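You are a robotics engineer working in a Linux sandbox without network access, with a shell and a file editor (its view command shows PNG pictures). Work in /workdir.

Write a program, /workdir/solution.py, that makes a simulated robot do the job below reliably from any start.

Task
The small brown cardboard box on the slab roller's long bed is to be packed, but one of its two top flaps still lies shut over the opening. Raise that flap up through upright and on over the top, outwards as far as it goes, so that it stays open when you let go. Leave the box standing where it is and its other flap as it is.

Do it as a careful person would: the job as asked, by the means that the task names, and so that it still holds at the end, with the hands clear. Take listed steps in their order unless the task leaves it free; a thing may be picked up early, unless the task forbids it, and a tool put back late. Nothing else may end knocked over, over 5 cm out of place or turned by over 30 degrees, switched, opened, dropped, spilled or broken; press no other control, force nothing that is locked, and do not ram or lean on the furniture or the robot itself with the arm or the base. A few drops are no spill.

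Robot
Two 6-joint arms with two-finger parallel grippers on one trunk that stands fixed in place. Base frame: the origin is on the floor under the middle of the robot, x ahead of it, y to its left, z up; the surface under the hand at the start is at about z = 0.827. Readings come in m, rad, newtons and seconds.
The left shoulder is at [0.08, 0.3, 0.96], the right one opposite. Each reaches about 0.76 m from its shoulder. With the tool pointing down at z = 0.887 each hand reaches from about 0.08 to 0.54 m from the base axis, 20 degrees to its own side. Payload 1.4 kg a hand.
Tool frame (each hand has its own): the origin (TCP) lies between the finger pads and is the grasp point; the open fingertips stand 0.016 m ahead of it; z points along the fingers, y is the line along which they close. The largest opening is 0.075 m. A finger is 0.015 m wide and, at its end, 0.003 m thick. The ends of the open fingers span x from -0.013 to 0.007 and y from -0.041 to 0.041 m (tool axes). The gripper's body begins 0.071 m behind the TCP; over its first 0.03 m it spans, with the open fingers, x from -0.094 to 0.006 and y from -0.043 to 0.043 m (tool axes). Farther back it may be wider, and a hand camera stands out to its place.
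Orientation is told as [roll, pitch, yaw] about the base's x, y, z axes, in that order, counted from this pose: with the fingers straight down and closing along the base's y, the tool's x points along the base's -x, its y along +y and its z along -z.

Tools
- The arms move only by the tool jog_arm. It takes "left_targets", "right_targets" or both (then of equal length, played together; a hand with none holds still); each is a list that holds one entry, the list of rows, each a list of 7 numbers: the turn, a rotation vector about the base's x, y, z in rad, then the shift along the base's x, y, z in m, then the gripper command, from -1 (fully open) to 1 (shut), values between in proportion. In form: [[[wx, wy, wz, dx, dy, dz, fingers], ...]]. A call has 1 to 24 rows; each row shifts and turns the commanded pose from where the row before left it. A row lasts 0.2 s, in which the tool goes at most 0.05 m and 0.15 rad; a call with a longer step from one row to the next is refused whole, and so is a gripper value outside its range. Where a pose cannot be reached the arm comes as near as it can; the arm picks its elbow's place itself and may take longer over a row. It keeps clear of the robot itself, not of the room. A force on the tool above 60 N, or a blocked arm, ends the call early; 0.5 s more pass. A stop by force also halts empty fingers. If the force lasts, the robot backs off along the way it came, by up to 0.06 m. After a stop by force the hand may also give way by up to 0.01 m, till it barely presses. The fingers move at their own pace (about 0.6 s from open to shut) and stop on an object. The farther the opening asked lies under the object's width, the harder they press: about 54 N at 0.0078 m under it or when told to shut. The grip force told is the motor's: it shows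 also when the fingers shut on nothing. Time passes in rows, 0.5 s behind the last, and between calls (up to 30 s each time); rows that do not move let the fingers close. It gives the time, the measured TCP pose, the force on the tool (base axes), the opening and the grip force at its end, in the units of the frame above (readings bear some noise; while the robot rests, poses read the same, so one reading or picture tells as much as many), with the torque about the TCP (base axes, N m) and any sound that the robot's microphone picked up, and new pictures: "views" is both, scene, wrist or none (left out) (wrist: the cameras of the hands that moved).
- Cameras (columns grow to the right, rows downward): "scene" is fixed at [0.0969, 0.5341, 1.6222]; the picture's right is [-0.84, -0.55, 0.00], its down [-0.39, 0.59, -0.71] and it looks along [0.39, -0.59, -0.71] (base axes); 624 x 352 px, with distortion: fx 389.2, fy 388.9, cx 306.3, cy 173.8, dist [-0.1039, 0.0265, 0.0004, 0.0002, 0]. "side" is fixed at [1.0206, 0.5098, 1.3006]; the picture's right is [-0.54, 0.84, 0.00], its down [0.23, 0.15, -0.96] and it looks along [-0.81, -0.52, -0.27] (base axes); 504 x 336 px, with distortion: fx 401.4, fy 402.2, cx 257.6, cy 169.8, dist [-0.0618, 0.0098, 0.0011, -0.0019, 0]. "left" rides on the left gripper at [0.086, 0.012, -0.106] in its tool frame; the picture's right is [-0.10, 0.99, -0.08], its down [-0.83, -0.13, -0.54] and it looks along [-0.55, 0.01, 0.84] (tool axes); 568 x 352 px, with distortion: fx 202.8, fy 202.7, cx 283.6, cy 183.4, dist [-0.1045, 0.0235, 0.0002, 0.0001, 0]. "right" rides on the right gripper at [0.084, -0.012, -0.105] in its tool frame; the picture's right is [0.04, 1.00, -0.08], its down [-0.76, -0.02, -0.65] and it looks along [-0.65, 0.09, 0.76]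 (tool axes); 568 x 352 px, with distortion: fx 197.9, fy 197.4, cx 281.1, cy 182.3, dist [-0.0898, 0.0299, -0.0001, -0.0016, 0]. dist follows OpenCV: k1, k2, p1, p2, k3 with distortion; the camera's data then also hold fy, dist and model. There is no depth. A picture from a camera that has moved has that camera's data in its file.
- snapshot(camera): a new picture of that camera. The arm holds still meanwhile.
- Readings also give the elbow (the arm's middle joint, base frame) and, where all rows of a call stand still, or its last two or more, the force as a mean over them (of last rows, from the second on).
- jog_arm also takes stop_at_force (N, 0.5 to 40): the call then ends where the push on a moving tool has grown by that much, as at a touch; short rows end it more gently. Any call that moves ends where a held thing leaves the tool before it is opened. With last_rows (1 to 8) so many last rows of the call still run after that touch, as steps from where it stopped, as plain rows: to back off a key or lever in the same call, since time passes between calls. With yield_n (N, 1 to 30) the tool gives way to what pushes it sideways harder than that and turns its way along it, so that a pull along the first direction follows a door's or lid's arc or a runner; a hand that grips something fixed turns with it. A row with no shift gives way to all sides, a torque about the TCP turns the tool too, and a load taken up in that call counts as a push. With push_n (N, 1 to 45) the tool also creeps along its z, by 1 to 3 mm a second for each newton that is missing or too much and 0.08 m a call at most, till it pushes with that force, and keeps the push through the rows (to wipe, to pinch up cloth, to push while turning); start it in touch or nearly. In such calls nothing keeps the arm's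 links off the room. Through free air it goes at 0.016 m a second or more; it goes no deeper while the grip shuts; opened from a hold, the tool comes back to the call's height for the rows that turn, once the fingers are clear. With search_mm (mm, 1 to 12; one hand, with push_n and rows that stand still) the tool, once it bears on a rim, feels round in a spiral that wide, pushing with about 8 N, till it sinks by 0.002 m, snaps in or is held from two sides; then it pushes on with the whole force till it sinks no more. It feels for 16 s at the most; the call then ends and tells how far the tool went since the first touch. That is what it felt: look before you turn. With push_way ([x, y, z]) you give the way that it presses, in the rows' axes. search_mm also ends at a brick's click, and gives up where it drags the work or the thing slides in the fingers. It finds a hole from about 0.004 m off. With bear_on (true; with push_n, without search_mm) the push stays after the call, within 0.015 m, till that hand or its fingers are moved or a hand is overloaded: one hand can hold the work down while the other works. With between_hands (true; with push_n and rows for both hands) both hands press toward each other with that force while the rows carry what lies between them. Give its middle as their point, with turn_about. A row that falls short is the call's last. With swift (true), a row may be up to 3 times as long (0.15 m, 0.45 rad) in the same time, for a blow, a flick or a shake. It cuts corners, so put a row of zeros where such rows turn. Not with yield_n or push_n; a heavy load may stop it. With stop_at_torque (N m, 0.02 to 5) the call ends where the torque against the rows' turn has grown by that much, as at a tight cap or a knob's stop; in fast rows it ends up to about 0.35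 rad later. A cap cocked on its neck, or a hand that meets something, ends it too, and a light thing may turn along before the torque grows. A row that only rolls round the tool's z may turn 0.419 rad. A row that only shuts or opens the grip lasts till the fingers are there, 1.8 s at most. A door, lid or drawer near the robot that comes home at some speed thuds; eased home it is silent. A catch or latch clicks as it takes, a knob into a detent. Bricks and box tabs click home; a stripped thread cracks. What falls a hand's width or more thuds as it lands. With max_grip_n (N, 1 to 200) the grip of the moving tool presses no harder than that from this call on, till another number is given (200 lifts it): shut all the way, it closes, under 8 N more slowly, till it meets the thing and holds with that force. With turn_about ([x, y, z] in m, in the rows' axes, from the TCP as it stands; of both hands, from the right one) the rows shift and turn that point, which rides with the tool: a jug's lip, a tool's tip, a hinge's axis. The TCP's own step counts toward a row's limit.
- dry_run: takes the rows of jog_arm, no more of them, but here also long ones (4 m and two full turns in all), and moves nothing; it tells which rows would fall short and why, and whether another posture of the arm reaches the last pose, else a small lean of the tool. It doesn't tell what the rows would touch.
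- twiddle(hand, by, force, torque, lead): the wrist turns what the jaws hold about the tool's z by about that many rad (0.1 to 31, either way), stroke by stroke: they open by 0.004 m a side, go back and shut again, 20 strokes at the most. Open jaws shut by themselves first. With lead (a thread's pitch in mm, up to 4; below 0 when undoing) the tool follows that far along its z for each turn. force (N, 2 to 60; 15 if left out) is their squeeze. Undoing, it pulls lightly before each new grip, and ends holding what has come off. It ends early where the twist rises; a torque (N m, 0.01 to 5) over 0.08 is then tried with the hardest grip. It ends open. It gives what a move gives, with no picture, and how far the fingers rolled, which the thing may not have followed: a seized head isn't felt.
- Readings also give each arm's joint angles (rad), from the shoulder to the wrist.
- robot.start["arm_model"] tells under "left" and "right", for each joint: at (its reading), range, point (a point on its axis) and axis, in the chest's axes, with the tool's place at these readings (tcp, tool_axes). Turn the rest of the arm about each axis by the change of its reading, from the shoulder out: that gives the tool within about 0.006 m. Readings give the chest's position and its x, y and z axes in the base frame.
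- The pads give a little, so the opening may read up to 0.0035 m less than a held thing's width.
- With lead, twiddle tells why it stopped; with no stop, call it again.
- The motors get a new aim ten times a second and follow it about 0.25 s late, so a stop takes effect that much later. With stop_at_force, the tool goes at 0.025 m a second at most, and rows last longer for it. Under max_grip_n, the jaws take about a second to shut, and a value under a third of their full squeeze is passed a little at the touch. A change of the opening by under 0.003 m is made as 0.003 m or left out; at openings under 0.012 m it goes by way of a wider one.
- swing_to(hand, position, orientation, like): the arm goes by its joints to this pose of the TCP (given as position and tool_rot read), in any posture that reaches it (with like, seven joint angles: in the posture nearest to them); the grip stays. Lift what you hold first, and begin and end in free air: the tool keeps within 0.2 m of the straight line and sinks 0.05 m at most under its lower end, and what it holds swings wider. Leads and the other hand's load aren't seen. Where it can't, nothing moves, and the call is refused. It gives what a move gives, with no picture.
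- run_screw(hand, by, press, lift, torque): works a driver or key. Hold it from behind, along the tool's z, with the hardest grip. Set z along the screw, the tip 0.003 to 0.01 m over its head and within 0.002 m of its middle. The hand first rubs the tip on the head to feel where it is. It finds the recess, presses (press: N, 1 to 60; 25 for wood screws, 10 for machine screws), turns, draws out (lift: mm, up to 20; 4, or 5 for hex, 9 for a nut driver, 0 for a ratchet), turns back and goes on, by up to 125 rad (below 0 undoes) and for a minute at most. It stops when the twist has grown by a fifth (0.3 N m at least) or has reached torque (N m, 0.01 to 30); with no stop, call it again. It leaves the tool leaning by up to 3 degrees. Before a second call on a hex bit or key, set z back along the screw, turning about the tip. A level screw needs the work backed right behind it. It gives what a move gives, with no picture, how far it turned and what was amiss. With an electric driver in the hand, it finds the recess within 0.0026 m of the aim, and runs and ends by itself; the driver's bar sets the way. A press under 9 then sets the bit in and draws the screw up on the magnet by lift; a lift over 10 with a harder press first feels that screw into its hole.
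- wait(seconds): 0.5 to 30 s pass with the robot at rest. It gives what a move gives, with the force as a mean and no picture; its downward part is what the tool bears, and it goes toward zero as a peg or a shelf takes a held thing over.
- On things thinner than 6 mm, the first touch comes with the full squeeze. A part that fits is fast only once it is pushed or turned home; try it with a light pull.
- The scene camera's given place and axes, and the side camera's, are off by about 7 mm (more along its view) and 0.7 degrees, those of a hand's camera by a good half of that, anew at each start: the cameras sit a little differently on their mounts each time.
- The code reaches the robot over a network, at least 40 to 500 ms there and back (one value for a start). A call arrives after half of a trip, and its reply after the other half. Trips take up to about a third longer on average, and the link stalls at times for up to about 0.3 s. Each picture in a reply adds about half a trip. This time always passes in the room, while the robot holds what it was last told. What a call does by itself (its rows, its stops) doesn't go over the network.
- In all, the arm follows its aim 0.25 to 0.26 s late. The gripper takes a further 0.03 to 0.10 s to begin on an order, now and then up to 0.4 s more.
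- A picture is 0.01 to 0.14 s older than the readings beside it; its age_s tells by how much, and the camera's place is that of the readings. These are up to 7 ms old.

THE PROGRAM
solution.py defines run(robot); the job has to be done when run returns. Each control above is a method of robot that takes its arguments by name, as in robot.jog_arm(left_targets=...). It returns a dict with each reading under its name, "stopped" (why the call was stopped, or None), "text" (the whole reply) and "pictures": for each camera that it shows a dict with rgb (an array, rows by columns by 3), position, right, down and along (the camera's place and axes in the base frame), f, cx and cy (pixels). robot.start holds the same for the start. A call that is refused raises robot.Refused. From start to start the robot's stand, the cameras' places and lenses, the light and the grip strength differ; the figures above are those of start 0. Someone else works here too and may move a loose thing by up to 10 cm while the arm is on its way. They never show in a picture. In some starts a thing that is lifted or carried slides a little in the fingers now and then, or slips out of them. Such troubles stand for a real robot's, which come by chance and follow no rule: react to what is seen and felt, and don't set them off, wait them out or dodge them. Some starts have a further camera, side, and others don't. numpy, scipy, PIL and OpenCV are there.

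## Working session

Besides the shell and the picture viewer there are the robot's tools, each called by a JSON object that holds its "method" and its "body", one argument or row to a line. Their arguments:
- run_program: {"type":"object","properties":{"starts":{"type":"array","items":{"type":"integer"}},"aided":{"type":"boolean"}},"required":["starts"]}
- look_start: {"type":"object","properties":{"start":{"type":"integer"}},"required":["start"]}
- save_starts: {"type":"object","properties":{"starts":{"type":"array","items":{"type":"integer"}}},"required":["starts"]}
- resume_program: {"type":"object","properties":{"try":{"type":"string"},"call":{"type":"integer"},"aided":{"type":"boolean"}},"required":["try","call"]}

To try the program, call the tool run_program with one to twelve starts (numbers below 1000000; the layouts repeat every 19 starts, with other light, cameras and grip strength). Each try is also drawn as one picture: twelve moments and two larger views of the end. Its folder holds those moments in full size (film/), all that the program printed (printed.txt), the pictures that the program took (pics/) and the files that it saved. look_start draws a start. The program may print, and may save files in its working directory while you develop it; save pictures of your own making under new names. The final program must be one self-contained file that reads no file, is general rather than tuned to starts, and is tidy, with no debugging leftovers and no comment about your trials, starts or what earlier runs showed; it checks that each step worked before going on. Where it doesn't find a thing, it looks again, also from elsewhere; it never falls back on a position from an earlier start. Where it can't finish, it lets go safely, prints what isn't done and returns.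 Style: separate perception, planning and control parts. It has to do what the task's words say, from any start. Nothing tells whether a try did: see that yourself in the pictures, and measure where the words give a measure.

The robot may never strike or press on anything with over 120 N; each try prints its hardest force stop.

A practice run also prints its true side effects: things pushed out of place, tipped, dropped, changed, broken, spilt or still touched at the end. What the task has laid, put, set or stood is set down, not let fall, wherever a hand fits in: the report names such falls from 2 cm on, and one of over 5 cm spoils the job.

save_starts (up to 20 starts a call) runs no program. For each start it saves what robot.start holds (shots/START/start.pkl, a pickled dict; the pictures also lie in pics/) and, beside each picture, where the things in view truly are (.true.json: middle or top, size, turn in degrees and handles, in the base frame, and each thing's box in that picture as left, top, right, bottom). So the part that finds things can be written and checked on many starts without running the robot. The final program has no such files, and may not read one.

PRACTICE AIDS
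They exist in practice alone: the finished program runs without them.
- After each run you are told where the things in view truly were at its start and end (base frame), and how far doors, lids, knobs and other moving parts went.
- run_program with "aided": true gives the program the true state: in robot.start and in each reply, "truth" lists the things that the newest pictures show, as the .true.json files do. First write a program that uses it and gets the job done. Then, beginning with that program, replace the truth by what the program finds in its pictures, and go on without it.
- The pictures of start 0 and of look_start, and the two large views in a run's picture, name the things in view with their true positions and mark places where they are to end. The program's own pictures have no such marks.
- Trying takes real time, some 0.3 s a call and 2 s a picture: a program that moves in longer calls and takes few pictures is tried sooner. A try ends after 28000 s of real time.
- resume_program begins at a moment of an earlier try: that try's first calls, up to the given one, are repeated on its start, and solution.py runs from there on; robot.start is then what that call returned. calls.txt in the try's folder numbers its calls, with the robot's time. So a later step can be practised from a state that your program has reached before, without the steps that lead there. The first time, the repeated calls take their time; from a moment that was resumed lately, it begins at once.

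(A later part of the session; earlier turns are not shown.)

```bash
cd /workdir && ls && ls runs | tail -20 && wc -l src/*.py && cat dev/mk.sh && cat dev/wrap.py
```

```text
dev
m.png
m_scene.png
m_side.png
old
pics
runs
shots
solution.py
src
start0
011_start2011
012_start2002
013_start2002
013_start2011
014_start11
014_start2000
014_start2002
014_start2005
014_start2006
014_start2010
014_start2011
014_start6
015_start2000
015_start2002
015_start2006
015_start6
016_start2002
016_start2005
016_start2011
016_start6
   25 src/a_head.py
  154 src/b_models.py
  472 src/c_perc.py
  251 src/d_plan.py
  251 src/e_ctrl.py
 1153 total
cd /workdir; cat src/*.py "$@" > solution.py; python -c "import ast;ast.parse(open('solution.py').read())"


# ---- dev wrapper
import pickle, time
np.set_printoptions(precision=3, suppress=True, linewidth=200)
LOG = []; VERBOSE = False
DROP = ('side',)
def true_box(T):
    T={t['name']:t for t in T or []}
    try: b,l,r=T['small cardboard box'],T['cardboard box left flap'],T['cardboard box right flap']
    except KeyError: return None
    lp,rp=np.array(l['pivot']),np.array(r['pivot']);s=sum(b['size'])/(0.182+0.1475+0.1966)
    v=unit(rp-lp);u=unit(np.array(l['axis'],float));w=unit((lp+rp)/2-b['centre'])
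    A=Rotation.align_vectors([u,v,w],np.eye(3),[1,1,0.3])[0].as_matrix()
    o=((lp+rp)-2*A[:,2]*0.002*s+np.array(b['centre'])+A[:,2]*0.0983*s)/3
    return Box(o,A,s,np.radians(r['now']),np.radians(l['now']))
class Spy:
    def __init__(s, r): s.r = r; s.true = s.first = true_box(r.start.get('truth')); LOG.append(('start', r.start)); s.start = {**r.start, 'pictures': {k: v for k, v in r.start['pictures'].items() if k not in DROP}}
    def __getattr__(s, k): return getattr(s.r, k)
    def note(s, r):
        if r['pictures']: s.true = true_box(r.get('truth')) or s.true
        s.first = s.first or s.true
        return r
    def snapshot(s, **k): return s.note(s.r.snapshot(**k))
    def jog_arm(s, **k):
        r = s.r.jog_arm(**k); LOG.append(('jog', k, r))
        for key in r:
            if 'reach' in key: print('   SHORT', key[:5], r[key])
        return r
_look, _plan, _run = Tracker.look, plan_swing, run
def look(self, views, *a, **k):
    t = time.process_time(); ok = _look(self, views, *a, **k); b = self.belief; T = SPY.true
    LOG.append(('look', [(v.name, v.picture) for v in views], views[0].reading, a, k, T and vars(T), vars(self.box)))
    txt = 't%3.0f %s sup%.2f %s est%4.0f' % (views[0].reading['clock'], 'ok' if ok else 'NO', b.support, ''.join(w[1] if w[0] == 's' else w[0] for w in b.witnesses), np.degrees(b.box.flap))
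    if a and a[0] is not None: txt += ' cmd%4.0f' % np.degrees(a[0])
    if T:
        d, m = T.step_to(self.box), SPY.first.step_to(T)
        txt += ' true%4.0f err%s mv%s %s' % (np.degrees(T.flap), (d[:3] * 1e3).round().astype(int), (m[:3] * 1e3).round().astype(int), np.degrees(m[3:6]).round().astype(int))
    if time.process_time() - t > 6: txt += ' cpu%.0f' % (time.process_time() - t)
    print(txt, file=NOTES, flush=True)
    return ok
def plan_swing(*a):
    k, h = _plan(*a); print(type(k).__name__, k.first, k.last, k.lead, h.rest.attitude, file=NOTES, flush=True); return k, h
def probe(tag):
    if not SPY.first: return
    for c in ('scene', 'right'): SPY.snapshot(camera=c)
    m = SPY.first.step_to(SPY.true); print('    ', tag, 'true %.1f mv%s %s' % (np.degrees(SPY.true.flap), (m[:3] * 1e3).round().astype(int), np.degrees(m[3:6]).round().astype(int)), file=NOTES, flush=True)
def probed(f, before=False):
    def g(*a, **k):
        if before: probe('before ' + f.__name__)
        f(*a, **k); probe(f.__name__)
    return g
Job.sweep = probed(Job.sweep); Driver.ease_off = probed(Driver.ease_off, True)
Tracker.look = look
def run(robot):
    global SPY, NOTES
    SPY = Spy(robot); NOTES = open('notes.txt', 'w')
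    try: _run(SPY)
    finally: pickle.dump(LOG, open('log.pkl', 'wb'))
```

```bash
cd /workdir && cat src/a_head.py src/b_models.py
```

```text
"""Open the shut top flap of a cardboard box and fold it right over to the outside.

Perception fits an edge model of the box to all pictures and, with it, finds how far each
hand truly is from its readings. Planning turns the fitted box into fingertip paths that the
arms can reach. Control hooks one finger of the right hand under the flap and swings it past
upright; the left hand then folds it down to its stop. Every step is checked in new pictures.
"""
from dataclasses import dataclass, replace
import functools
import itertools
from typing import NamedTuple

import cv2
import numpy as np
from scipy.linalg import block_diag
from scipy.spatial import KDTree
from scipy.spatial.transform import Rotation

HANDS = ("left", "right")


class Unfinished(Exception):
    """The job can't be carried on."""


# ---------------------------------------------------------------------------------------------
# Models of the robot and the box
# ---------------------------------------------------------------------------------------------

FINGERS_DOWN = np.diag([-1.0, 1.0, -1.0])
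FULL_OPENING = 0.075
# A finger from its tip backwards: z, least x and thickness, in tool axes.
FINGER_PROFILE = np.array([[0.016, -0.010, 0.003], [-0.004, -0.020, 0.006],
                           [-0.024, -0.033, 0.014], [-0.044, -0.050, 0.022],
                           [-0.060, -0.075, 0.024], [-0.064, -0.094, 0.024]])
FINGER_FLAT_X = 0.007
LEAST_ELBOW_BEND = 0.12
SPARE_ANGLES = np.array([0.1, 0.1, 0.35, 0.12, 0.1, 0.1])


def turn(vector):
    return cv2.Rodrigues(np.asarray(vector, float))[0]


def turn_between(start, end):
    return Rotation.from_matrix(end @ start.T).as_rotvec()


def unit(vectors):
    return vectors / np.maximum(np.linalg.norm(vectors, axis=-1, keepdims=True), 1e-12)


def tool_pose(reading, hand):
    """The TCP's place and axes as the motors tell them."""
    axes = Rotation.from_euler("xyz", reading[hand + "_tool_rot"]).as_matrix() @ FINGERS_DOWN
    return np.array(reading[hand + "_position"], float), axes


def finger_section(z, opening, side):
    """The four corners of a finger's cross-section, in tool axes."""
    back, thick = (np.interp(-z, -FINGER_PROFILE[:, 0], FINGER_PROFILE[:, i]) for i in (1, 2))
    inner, outer = side * opening / 2, side * (opening / 2 + thick)
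    return np.array([[back, inner, z], [FINGER_FLAT_X, inner, z],
                     [FINGER_FLAT_X, outer, z], [back, outer, z]])


class Arm:
    """Kinematics of one arm. Each joint truly stands at its reading plus its offset."""

    def __init__(self, start, hand):
        model, chest = start["arm_model"][hand], np.array(start["chest position"])
        self.hand = hand
        self.offsets = np.zeros(6)
        self.used = np.linalg.norm(model["axis"], axis=1) > 0.5
        self.home = np.array(model["at"])[self.used]
        self.limits = np.array(model["range"])[self.used]
        self.points = np.array(model["point"])[self.used] + chest
        self.ways = unit(np.array(model["axis"])[self.used])
        self.tcp = np.array(model["tcp"]) + chest
        self.tool_axes = Rotation.from_matrix(np.array(model["tool_axes"]).T).as_matrix()
        upper_arm, forearm = unit(np.diff(self.points[1:4], axis=0))
        self.limits[2, 0] = self.home[2] - np.arccos(upper_arm @ forearm) + LEAST_ELBOW_BEND

    def joints(self, reading):
        return np.array(reading[self.hand + "_joint angles"])[self.used]

    def forward(self, joints):
        """The TCP's place and axes, and each joint's place and axis."""
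        rotation, shift, points, ways = np.eye(3), np.zeros(3), [], []
        for point, way, angle in zip(self.points, self.ways, joints - self.home):
            points.append(rotation @ point + shift)
            ways.append(rotation @ way)
            rotation = rotation @ turn(way * angle)
            shift = points[-1] - rotation @ point
        return (rotation @ self.tcp + shift, rotation @ self.tool_axes,
                np.array(points), np.array(ways))

    def jacobian(self, joints):
        """The TCP's turn and shift for a turn of each joint."""
        tcp, _, points, ways = self.forward(joints)
        return np.vstack([ways.T, np.cross(ways, tcp - points).T])

    def true_pose(self, joints):
        tcp, axes = self.forward(joints)[:2]
        error = self.jacobian(joints) @ self.offsets
        return tcp + error[3:], turn(error[:3]) @ axes

    def inverse(self, place, axes, joints, margin=0.02):
        """Joint readings near the given ones at which the tool truly has the pose, or None."""
        weights = np.repeat([0.2, 1.0], 3)
        for _ in range(30):
            tcp, tool_axes = self.true_pose(joints)
            miss = weights * np.r_[turn_between(tool_axes, axes), place - tcp]
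            if np.linalg.norm(miss) < 3e-4:
                return joints
            slope = weights[:, None] * self.jacobian(joints)
            step = slope.T @ np.linalg.solve(slope @ slope.T + 1e-4 * np.eye(6), miss)
            joints = np.clip(joints + step * min(1, 0.3 / np.abs(step).max()),
                             self.limits[:, 0] + margin, self.limits[:, 1] - margin)
        return None

    def reaches(self, poses):
        """Whether the arm can go through these poses with some reach to spare."""
        joints = self.home
        for place, axes in poses:
            joints = self.inverse(place, axes, joints, SPARE_ANGLES)
            if joints is None:
                return False
        return True


# The box at scale 1. Its frame lies in the middle of the rim: u runs along the hinges,
# v towards the hinge of the flap to be opened, w up.
WIDTH, LENGTH, HEIGHT, CARD = 0.147, 0.182, 0.198, 0.0025
HINGE_V, HINGE_W = 0.093, 0.002
FLAP_DEPTH, OTHER_DEPTH, FLAP_WIDTH = 0.0703, 0.089, 0.1395
BED_Z = 0.833
# Flap angles count from upright, positive outwards.
SHUT, OPEN, HANGING = np.radians([-88.0, 165.0, 150.0])


@dataclass(frozen=True)
class Box:
    origin: np.ndarray
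    axes: np.ndarray
    scale: float = 1.0
    flap: float = SHUT
    other: float = HANGING

    def to_base(self, points):
        return self.origin + self.scale * np.asarray(points) @ self.axes.T

    def from_base(self, points):
        return (points - self.origin) @ self.axes / self.scale

    def nudged(self, step):
        return Box(self.origin + step[:3], turn(step[3:6]) @ self.axes, self.scale + step[6],
                   self.flap + step[7], self.other + step[8])

    def step_to(self, box):
        return np.r_[box.origin - self.origin, turn_between(self.axes, box.axes),
                     box.scale - self.scale, box.flap - self.flap, box.other - self.other]

    def panels(self):
        """The flap, the other flap and the walls: middle, axes (rows) and half sizes."""
        panels = []
        for side, angle, depth in ((1, self.flap, FLAP_DEPTH), (-1, self.other, OTHER_DEPTH)):
            v, w = side * np.sin(angle), np.cos(angle)
            axes = np.array([[1, 0, 0], [0, v, w], [0, -w, v]])
            middle = np.array([0, side * HINGE_V, HINGE_W]) + axes[1] * depth / 2
            panels.append((middle, axes, np.array([FLAP_WIDTH, depth, CARD]) / 2))
        for side in (1, -1):
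            panels.append((np.array([side * (WIDTH - CARD), 0, -HEIGHT]) / 2, np.eye(3),
                           np.array([CARD, LENGTH, HEIGHT]) / 2))
            panels.append((np.array([0, side * (LENGTH - CARD), -HEIGHT]) / 2, np.eye(3),
                           np.array([WIDTH, CARD, HEIGHT]) / 2))
        return panels
```

```bash
cd /workdir && cat src/d_plan.py
```

```text
# ---------------------------------------------------------------------------------------------
# Planning
# ---------------------------------------------------------------------------------------------
# Both hands stay open and touch the box with one finger each. The hinge can be stiff enough to
# carry the box, so one finger always presses the box down while the other swings the flap.

TIP_Z = FINGER_PROFILE[0, 0]
TIP_CORNERS = {side: finger_section(TIP_Z, FULL_OPENING, side) for side in (1, -1)}
AMPLE_CLEARANCE, LEAST_CLEARANCE = 0.016, 0.004
HAND_OVER, LIFTED = np.radians([-54.0, -40.0])
SWEEP_STEP = np.radians(13.0)
SWEEP_RADIUS = 0.053


def hand_axes(yaw, tilt, roll):
    """Tool axes with the fingers tilted up from straight down towards a heading."""
    pointing = Rotation.from_euler("ZY", [yaw, -tilt], degrees=True).as_matrix()
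    return pointing @ FINGERS_DOWN @ turn([0, 0, np.radians(roll)])


# Poses above and before the bed from which the hands' cameras overlook it.
LOOKOUTS = [{hand: (np.array(pose[:3]), hand_axes(*pose[3:])) for hand, pose in zip(HANDS, poses)}
            for poses in ([(0.33, 0.18, 1.22, -30, 47, 0), (0.32, -0.17, 1.22, 48, 53, 50)],
                          [(0.38, 0.22, 1.23, -10, 67, 47), (0.34, -0.14, 1.23, 23, 48, 19)],
                          [(0.26, 0.30, 1.28, -10, 73, 51), (0.25, -0.25, 1.21, 15, 48, 0)])]


def way_up(place, axes):
    """From the start pose: back from the bed first, then up."""
    return [(np.array([0.29, place[1], place[2] + 0.02]), axes),
            (np.array([0.28, place[1], 1.0]), hand_axes(0, 5, 0)),
            (np.array([0.28, place[1], 1.12]), hand_axes(0, 32, 0))]


def sample_gripper():
    """Points on the open fingers, the gripper's body and its camera, in tool axes."""
    rings = [finger_section(z, FULL_OPENING, side)
             for z in np.arange(TIP_Z, -0.065, -0.004) for side in (1, -1)]
    for x0, x1, y, levels in ((-0.094, 0.006, 0.043, np.arange(-0.066, -0.11, -0.008)),
                              (-0.076, -0.012, 0.03, np.arange(-0.11, -0.22, -0.015)),
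                              (0.0, 0.11, 0.025, (-0.1, -0.115, -0.13))):
        rings += [np.array([[x0, y, z], [x1, y, z], [x1, -y, z], [x0, -y, z]]) for z in levels]
    return np.vstack([np.linspace(a, b, int(np.linalg.norm(b - a) / 0.012) + 1, endpoint=False)
                      for ring in rings for a, b in zip(ring, np.roll(ring, 1, axis=0))])


GRIPPER_POINTS = sample_gripper()


def hinge_side(box):
    """1 if the flap opens to the robot's left, -1 if to its right."""
    return 1 if box.axes[1, 1] > 0 else -1


class Spot(NamedTuple):
    """A fingertip's place, counted from the middle of the hinge, and the hand's yaw, tilt and
    roll in degrees. All of it is mirrored for a flap that opens to the right."""
    ahead: float
    out: float
    up: float
    attitude: tuple
    finger: int = -1

    def shifted(self, ahead, out, up):
        return self._replace(ahead=self.ahead + ahead, out=self.out + out, up=self.up + up)

    def drawn_back(self, distance):
        return self.shifted(*(-distance * hand_axes(*self.attitude)[:, 2]))

    def short_of(self, way, gap):
        """Drawn back until the tip's foremost corner, going that way, has the gap left to go."""
        corners = TIP_CORNERS[self.finger] @ hand_axes(*self.attitude).T @ way
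        return self.shifted(*np.multiply(way, corners.mean() - corners.max() - gap))

    def across(self, overhang):
        """Moved on until the finger's lower edge lies on this place, with the tip beyond it."""
        section = finger_section(TIP_Z - overhang, FULL_OPENING, self.finger)
        to_tip = (TIP_CORNERS[self.finger].mean(0) - section) @ hand_axes(*self.attitude).T
        return self.shifted(*to_tip[to_tip[:, 2].argmax()])

    def pose(self, box):
        """The TCP's true place and axes."""
        side = hinge_side(box)
        axes = (box.axes * [side, 1, 1]) @ hand_axes(*self.attitude)
        tip = box.to_base([side * self.ahead, HINGE_V + self.out, HINGE_W + self.up])
        return tip - axes @ TIP_CORNERS[self.finger].mean(0), axes * [1, side, 1]

    def gripper(self, box):
        place, axes = self.pose(box)
        return place + GRIPPER_POINTS @ axes.T

    def clearance(self, box):
        """The least distance between the gripper and the box."""
        points = box.from_base(self.gripper(box))
        gaps = [np.maximum(np.abs((points - middle) @ axes.T) - half, 0)
                for middle, axes, half in box.panels()]
        return box.scale * np.linalg.norm(gaps, axis=2).min()


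@dataclass(frozen=True)
class Hold:
    """One finger's press on the box's rim, at the spot `rest`."""
    hand: str
    stand_off: Spot
    rest: Spot
    force: float
    on_flap: bool

    @property
    def way_in(self):
        return [self.rest.drawn_back(0.02).shifted(0, 0, 0.03), self.rest.shifted(0, 0, 0.014)]

    @property
    def spots(self):
        return [self.stand_off, *self.way_in, self.rest]


def hinge_holds(hand):
    """From outside, on the hinge of the flap while that is low."""
    for yaw in (-50, -40, -32):
        rest = Spot(-0.03, 0, CARD / 2, (yaw, 94, 25)).across(0.019)
        yield Hold(hand, rest.shifted(-0.07, 0.09, 0.11), rest, force=3.5, on_flap=True)


def rim_holds(hand):
    """On the wall that faces the robot, well away from the flap."""
    for yaw in (35, 25):
        rest = Spot(-WIDTH / 2, -0.14, -HINGE_W, (yaw, 83, -10), finger=1).across(0.02)
        yield Hold(hand, rest.shifted(-0.05, -0.03, 0.11), rest, force=6.0, on_flap=False)


@dataclass(frozen=True)
class Stroke:
    """One hand's swing of the flap. `first` and `last` hold the tip's place along the hinge and
    the hand's attitude at the angles `start` and `end`. The tip comes in `lead` behind the flap."""
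    hand: str
    start: float
    end: float
    first: tuple
    last: tuple
    lead: float

    @property
    def angles(self):
        return np.linspace(self.start, self.end, int((self.end - self.start) / SWEEP_STEP) + 2)[1:]

    @property
    def spots(self):
        return [self.stand_off, *self.way_in, *map(self.pushing, self.angles), *self.way_out]

    def pushing(self, angle, gap=0.0):
        """The spot at which the tip holds the flap at this angle."""
        ahead, *attitude = (np.interp(angle, [self.start, self.end], pair)
                            for pair in zip(self.first, self.last))
        out, up = np.sin(angle), np.cos(angle)
        on_flap = Spot(ahead, SWEEP_RADIUS * out, SWEEP_RADIUS * up, tuple(attitude))
        return on_flap.short_of([0, up, -out], gap + CARD / 2)


class Lift(Stroke):
    """Down into the opening, under the flap's edge, and up until the other hand fits under it."""

    @property
    def stand_off(self):
        return Spot(-0.09, -FLAP_DEPTH - 0.09, 0.11, self.first[1:])

    @property
    def way_in(self):
        under = self.pushing(self.start, self.lead)
        down = under._replace(out=-FLAP_DEPTH).shifted(-0.01, -0.016, 0.008)
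        return [down._replace(up=max(down.up, 0.02)).shifted(-0.004, -0.014, 0), down, under]

    @property
    def way_out(self):
        behind = self.pushing(self.end, 0.018)
        return [behind, behind.shifted(-0.01, -0.035, 0.02)]

    def escape(self, angle):
        """Down again first, in case the box hangs on the finger."""
        return self.way_in[::-1]


class Fold(Stroke):
    """Under the raised flap, and over the top to its stop."""

    @property
    def stand_off(self):
        return Spot(-0.10, 0.0, 0.11, self.first[1:])

    @property
    def way_in(self):
        return self.escape(self.start)[::-1]

    @property
    def way_out(self):
        return self.escape(self.end)

    def escape(self, angle):
        """Back from the flap, and up along it."""
        behind = self.pushing(angle, self.lead)
        lean = min(angle, 0)
        above = behind._replace(up=max(behind.up, 0)).shifted(-0.01, 0, 0.01)
        return [behind, above.shifted(0, 0.045 * np.sin(lean), 0.035 * np.cos(lean))]


def lifts(hand, flap):
    for lead, ahead, yaw, tilt, roll, more_tilt in itertools.product(
            (0.028, 0.022, 0.016), (0.015, 0.03, 0.0), (52, 45, 60, 35), (58, 65, 72, 79),
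            (64, 72), (0, 10)):
        first, last = (ahead, yaw, tilt, roll), (ahead, yaw, tilt + more_tilt, roll)
        yield Lift(hand, flap, LIFTED, first, last, lead)


def folds(hand, flap):
    for tilt in (55, 65, 75, 85):
        last = (-0.025, -35, tilt, 0)
        entries = itertools.product([-0.025], (-15, -7, 0, 5, 10), (80, 88), (15, 30, 40))
        for first in (last, *entries):
            yield Fold(hand, flap, OPEN, first, last, lead=0.018)


def plan_stroke(hold, box, arms):
    """The free hand's stroke with the most room on its way in that the arm can follow, or None.
    Either hand may be off its place, so the gap between the two counts half."""
    hand = HANDS[1 - HANDS.index(hold.hand)]
    holder = KDTree(hold.rest.gripper(box))

    @functools.cache
    def room(spot):
        between_hands = holder.query(spot.gripper(box))[0].min()
        return round(min(spot.clearance(box), between_hands / 2, AMPLE_CLEARANCE), 3)

    strokes = (lifts if hold.on_flap else folds)(hand, min(box.flap, OPEN - SWEEP_STEP / 2))
    rated = [(min(map(room, stroke.way_in)), stroke) for stroke in strokes]
    for gap, stroke in sorted(rated, key=lambda pair: -pair[0]):
        if gap >= LEAST_CLEARANCE and arms[hand].reaches(spot.pose(box) for spot in stroke.spots):
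            return stroke
    return None


def plan_swing(box, arms):
    """The next stroke for the flap as it stands, and the other hand's hold."""
    hinge_hand, opening_hand = HANDS[::hinge_side(box)]
    for hold in hinge_holds(hinge_hand) if box.flap < HAND_OVER else rim_holds(opening_hand):
        if arms[hold.hand].reaches(spot.pose(box) for spot in hold.spots):
            stroke = plan_stroke(hold, box, arms)
            if stroke:
                return stroke, hold
    raise Unfinished("the box is out of reach")
```

```bash
cd /workdir && cat src/e_ctrl.py
```

```text
# ---------------------------------------------------------------------------------------------
# Control
# ---------------------------------------------------------------------------------------------

FINGERS_OPEN, FINGERS_NARROW = -1.0, 0.8
MOST_ROWS = 24
ROW_SHIFT, ROW_TURN = 0.03, 0.12
GENTLE_ROW_SHIFT, GENTLE_FORCE = 0.005, 22.0
HOLD_MISSED = 0.035                     # the pressing finger has sunk this far from its hover
STOP_FELT = 0.01                        # the tool trails its command by this much more at a stop
MOST_SWINGS = 7
FULLY_OPEN, NEARLY_OPEN = OPEN - np.radians([4.0, 10.0])
FLAP_LOST = np.radians(25.0)            # the flap lags the fingertip by this much
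BOX_MOVED = 0.02
MOST_DRAG = 0.04                        # failed strokes may shift the box this far in all


class Blocked(Exception):
    """A step did not work out."""


class Driver:
    """Moves the arms from posture to posture and takes the pictures."""

    def __init__(self, robot):
        self.robot, self.reading = robot, robot.start
        self.arms = {hand: Arm(robot.start, hand) for hand in HANDS}
        self.cameras = list(robot.start["pictures"])
        self.fingers = FINGERS_OPEN
        self.pressing = None
        self.sent = {hand: np.zeros(6) for hand in HANDS}

    def views(self):
        pictures = {name: self.robot.snapshot(camera=name)["pictures"][name]
                    for name in self.cameras}
        return [View(name, picture, self.reading) for name, picture in pictures.items()]

    def posture(self, hand):
        return self.arms[hand].joints(self.reading)

    def place(self, hand):
        return tool_pose(self.reading, hand)[0]

    def set_fingers(self, command):
        self.fingers = command
        self.send({hand: np.zeros((2, 6)) for hand in HANDS})

    def rows(self, hand, goal, count):
        """Turns and shifts that lead the arm's joints evenly to the goal."""
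        poses = [self.arms[hand].forward(joints)
                 for joints in np.linspace(self.posture(hand), goal, count + 1)]
        return np.array([np.r_[turn_between(a[1], b[1]), b[0] - a[0]]
                         for a, b in zip(poses, poses[1:])])

    def send(self, rows, **options):
        targets = {hand + "_targets": [[[*row, self.fingers] for row in hand_rows.tolist()]]
                   for hand, hand_rows in rows.items()}
        try:
            self.reading = self.robot.jog_arm(**targets, **options)
        except self.robot.Refused as refusal:
            raise Blocked(refusal) from refusal
        for hand, hand_rows in rows.items():
            self.sent[hand] = self.sent[hand] + hand_rows.sum(0)
        if self.reading["stopped"]:
            raise Blocked(self.reading["stopped"])

    def press(self, hand, force):
        """Lower the hand until it bears on something, and leave it pressing."""
        self.pressing, lowest = hand, self.place(hand)[2] - HOLD_MISSED
        for _ in range(4):
            self.send({hand: np.zeros((7, 6))}, push_n=force, push_way=[0, 0, -1], bear_on=True)
            if self.place(hand)[2] < lowest:
                raise Blocked("the holding finger has missed the rim")

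    def ease_off(self):
        """Raise the pressing hand straight up until its soft joints have sprung back."""
        hand, self.pressing = self.pressing, None
        clear = self.place(hand)[2] + 0.006
        for _ in range(6):
            self.send({hand: np.tile([0, 0, 0, 0, 0, GENTLE_ROW_SHIFT], (4, 1))})
            if self.place(hand)[2] > clear:
                break

    def unwind(self, hand, posture, sent):
        """Take back what the commands have gained on the soft arm since it had that posture."""
        excess = self.sent[hand] - sent + self.rows(hand, posture, 1)[0]
        self.send({hand: np.tile(-excess / 8, (8, 1))})

    def feel_for_stop(self, hand, way):
        """Go on in small steps until the tool no longer follows; tells whether it came to that."""
        start = self.place(hand)
        for sent in GENTLE_ROW_SHIFT * np.arange(1, 8):
            self.send({hand: np.array([[0, 0, 0, *(GENTLE_ROW_SHIFT * way)]])})
            if sent - (self.place(hand) - start) @ way > STOP_FELT:
                return True
        return False

    def move(self, goals, gentle=False, tolerance=0.012):
        """Bring the arms to these postures, and make up for what the soft joints fall short."""
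        if self.pressing in goals:
            self.ease_off()
        options = {"stop_at_force": GENTLE_FORCE} if gentle else {}
        longest = np.array([ROW_TURN, GENTLE_ROW_SHIFT if gentle else ROW_SHIFT])
        for _ in range(3):
            tenths = np.array([self.rows(hand, goal, 10) for hand, goal in goals.items()])
            count = int(10 * (np.linalg.norm(tenths.reshape(-1, 2, 3), axis=2) / longest).max()) + 1
            rows = {hand: self.rows(hand, goal, count) for hand, goal in goals.items()}
            for first in range(0, count, MOST_ROWS):
                self.send({hand: rows[hand][first:first + MOST_ROWS] for hand in rows}, **options)
            miss = max(np.linalg.norm(self.rows(hand, goal, 1)[0, 3:])
                       for hand, goal in goals.items())
            if miss < tolerance:
                break
        if miss > 0.025:
            raise Blocked("an arm did not get to its goal")


class Job:
    def __init__(self, robot):
        self.driver = Driver(robot)
        self.arms = self.driver.arms
        self.tracker = Tracker(self.arms, self.driver.cameras)
        self.lookouts = [{hand: self.posture_for(hand, pose) for hand, pose in poses.items()}
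                         for poses in LOOKOUTS]

    @property
    def box(self):
        return self.tracker.box

    def posture_for(self, hand, pose):
        posture = self.arms[hand].inverse(*pose, self.driver.posture(hand))
        if posture is None:
            raise Blocked("a pose is out of the %s arm's reach" % hand)
        return posture

    def look(self, flap=None, touched=False):
        """Update the box and the arms' offsets from new pictures; tells whether it was seen."""
        seen = self.tracker.look(self.driver.views(), flap, touched)
        for hand, arm in self.arms.items():
            arm.offsets = self.tracker.joint_offsets(hand)
        return seen

    def raise_hands(self):
        self.driver.set_fingers(FINGERS_NARROW)
        for poses in zip(*(way_up(*tool_pose(self.driver.reading, hand)) for hand in HANDS)):
            self.driver.move({hand: self.posture_for(hand, pose)
                              for hand, pose in zip(HANDS, poses)})
        self.driver.set_fingers(FINGERS_OPEN)

    def survey(self, touched=False):
        for postures in self.lookouts:
            self.driver.move(postures)
            if self.look(touched=touched):
                return
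        raise Unfinished("the box can't be seen")

    def check_box(self, expected, flap=None, touched=True):
        """Look, and give the stroke up unless the box and the flap are where they should be."""
        if not self.look(flap, touched):
            raise Blocked("lost sight of the box")
        if np.linalg.norm(self.box.origin - expected.origin) > BOX_MOVED:
            raise Blocked("the box has moved")
        if flap is not None and self.box.flap < flap - FLAP_LOST:
            raise Blocked("the flap did not follow the finger")

    def come_in(self, hand, spots, way_back):
        """Go from spot to spot with a look after each, and note the way back."""
        for number, spot in enumerate(spots):
            near = number > 0
            way_back.insert(0, self.driver.posture(hand))
            self.driver.move({hand: self.posture_for(hand, spot.pose(self.box))}, near, 0.003)
            self.check_box(self.box, touched=near)

    def sweep(self, stroke, way_back):
        """Push the flap round its hinge, and keep the way back up to date."""
        hand, box = stroke.hand, self.box
        unloaded = self.driver.posture(hand), self.driver.sent[hand]

        def postures(*spots):
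            return [self.posture_for(hand, spot.pose(box)) for spot in spots]

        for number, angle in enumerate(stroke.angles, 1):
            goal, *way_back[:-1] = postures(stroke.pushing(angle), *stroke.escape(angle))
            self.driver.move({hand: goal}, gentle=True, tolerance=0.003)
            if angle < stroke.end and (angle < 0 or number % 3 == 0):
                self.check_box(box, flap=angle)
        if stroke.end == OPEN and not self.driver.feel_for_stop(hand, -box.axes[:, 1]):
            raise Blocked("the finger did not feel the flap's stop")
        self.driver.unwind(hand, *unloaded)
        way_back[:-1] = postures(*stroke.way_out)

    def retreat(self, ways_back):
        """Take one hand after the other away, the second even if the first gets stuck."""
        troubles = []
        for hand, postures in ways_back:
            try:
                for posture in postures:
                    self.driver.move({hand: posture})
            except Blocked as trouble:
                troubles.append("the %s hand can't get clear: %s" % (hand, trouble))
        if troubles:
            raise Unfinished("; ".join(troubles))

    def swing(self, stroke, hold):
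        """Hold the box, make the stroke and let go; tells whether the stroke got to its end."""
        worker_back, holder_back = [], []
        ways_back = [(stroke.hand, worker_back), (hold.hand, holder_back)]
        try:
            self.driver.move({plan.hand: self.posture_for(plan.hand, plan.stand_off.pose(self.box))
                              for plan in (stroke, hold)})
            self.check_box(self.box, touched=False)
            self.come_in(hold.hand, hold.way_in, holder_back)
            self.driver.press(hold.hand, hold.force)
            self.check_box(self.box)
            if self.box.flap < stroke.start - SWEEP_STEP / 2:
                stroke = plan_stroke(hold, self.box, self.arms) or stroke
            self.come_in(stroke.hand, stroke.way_in, worker_back)
            self.sweep(stroke, worker_back)
        except Blocked as trouble:
            print("Backing off:", trouble)
            self.retreat(ways_back)
            return False
        # A finger that bears on the flap has to go first, or it would press the flap shut again.
        self.retreat(ways_back[::-1] if hold.on_flap else ways_back)
        return True

    def open_flap(self):
        self.raise_hands()
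        self.survey()
        dragged = 0.0
        for _ in range(MOST_SWINGS):
            before = self.box
            swung = self.swing(*plan_swing(before, self.arms))
            self.survey(touched=True)
            pushed_home_twice = swung and min(before.flap, self.box.flap) >= NEARLY_OPEN
            if self.box.flap >= FULLY_OPEN or pushed_home_twice:
                return
            if not swung:
                dragged += min(np.linalg.norm(self.box.origin - before.origin), BOX_MOVED)
            if dragged > MOST_DRAG:
                raise Unfinished("the box keeps shifting")
        raise Unfinished("the flap stays short of its stop")


def run(robot):
    try:
        Job(robot).open_flap()
        print("The flap is folded out to its stop and stays there.")
    except (Unfinished, Blocked) as trouble:
        print("The flap is not fully open:", trouble)
```

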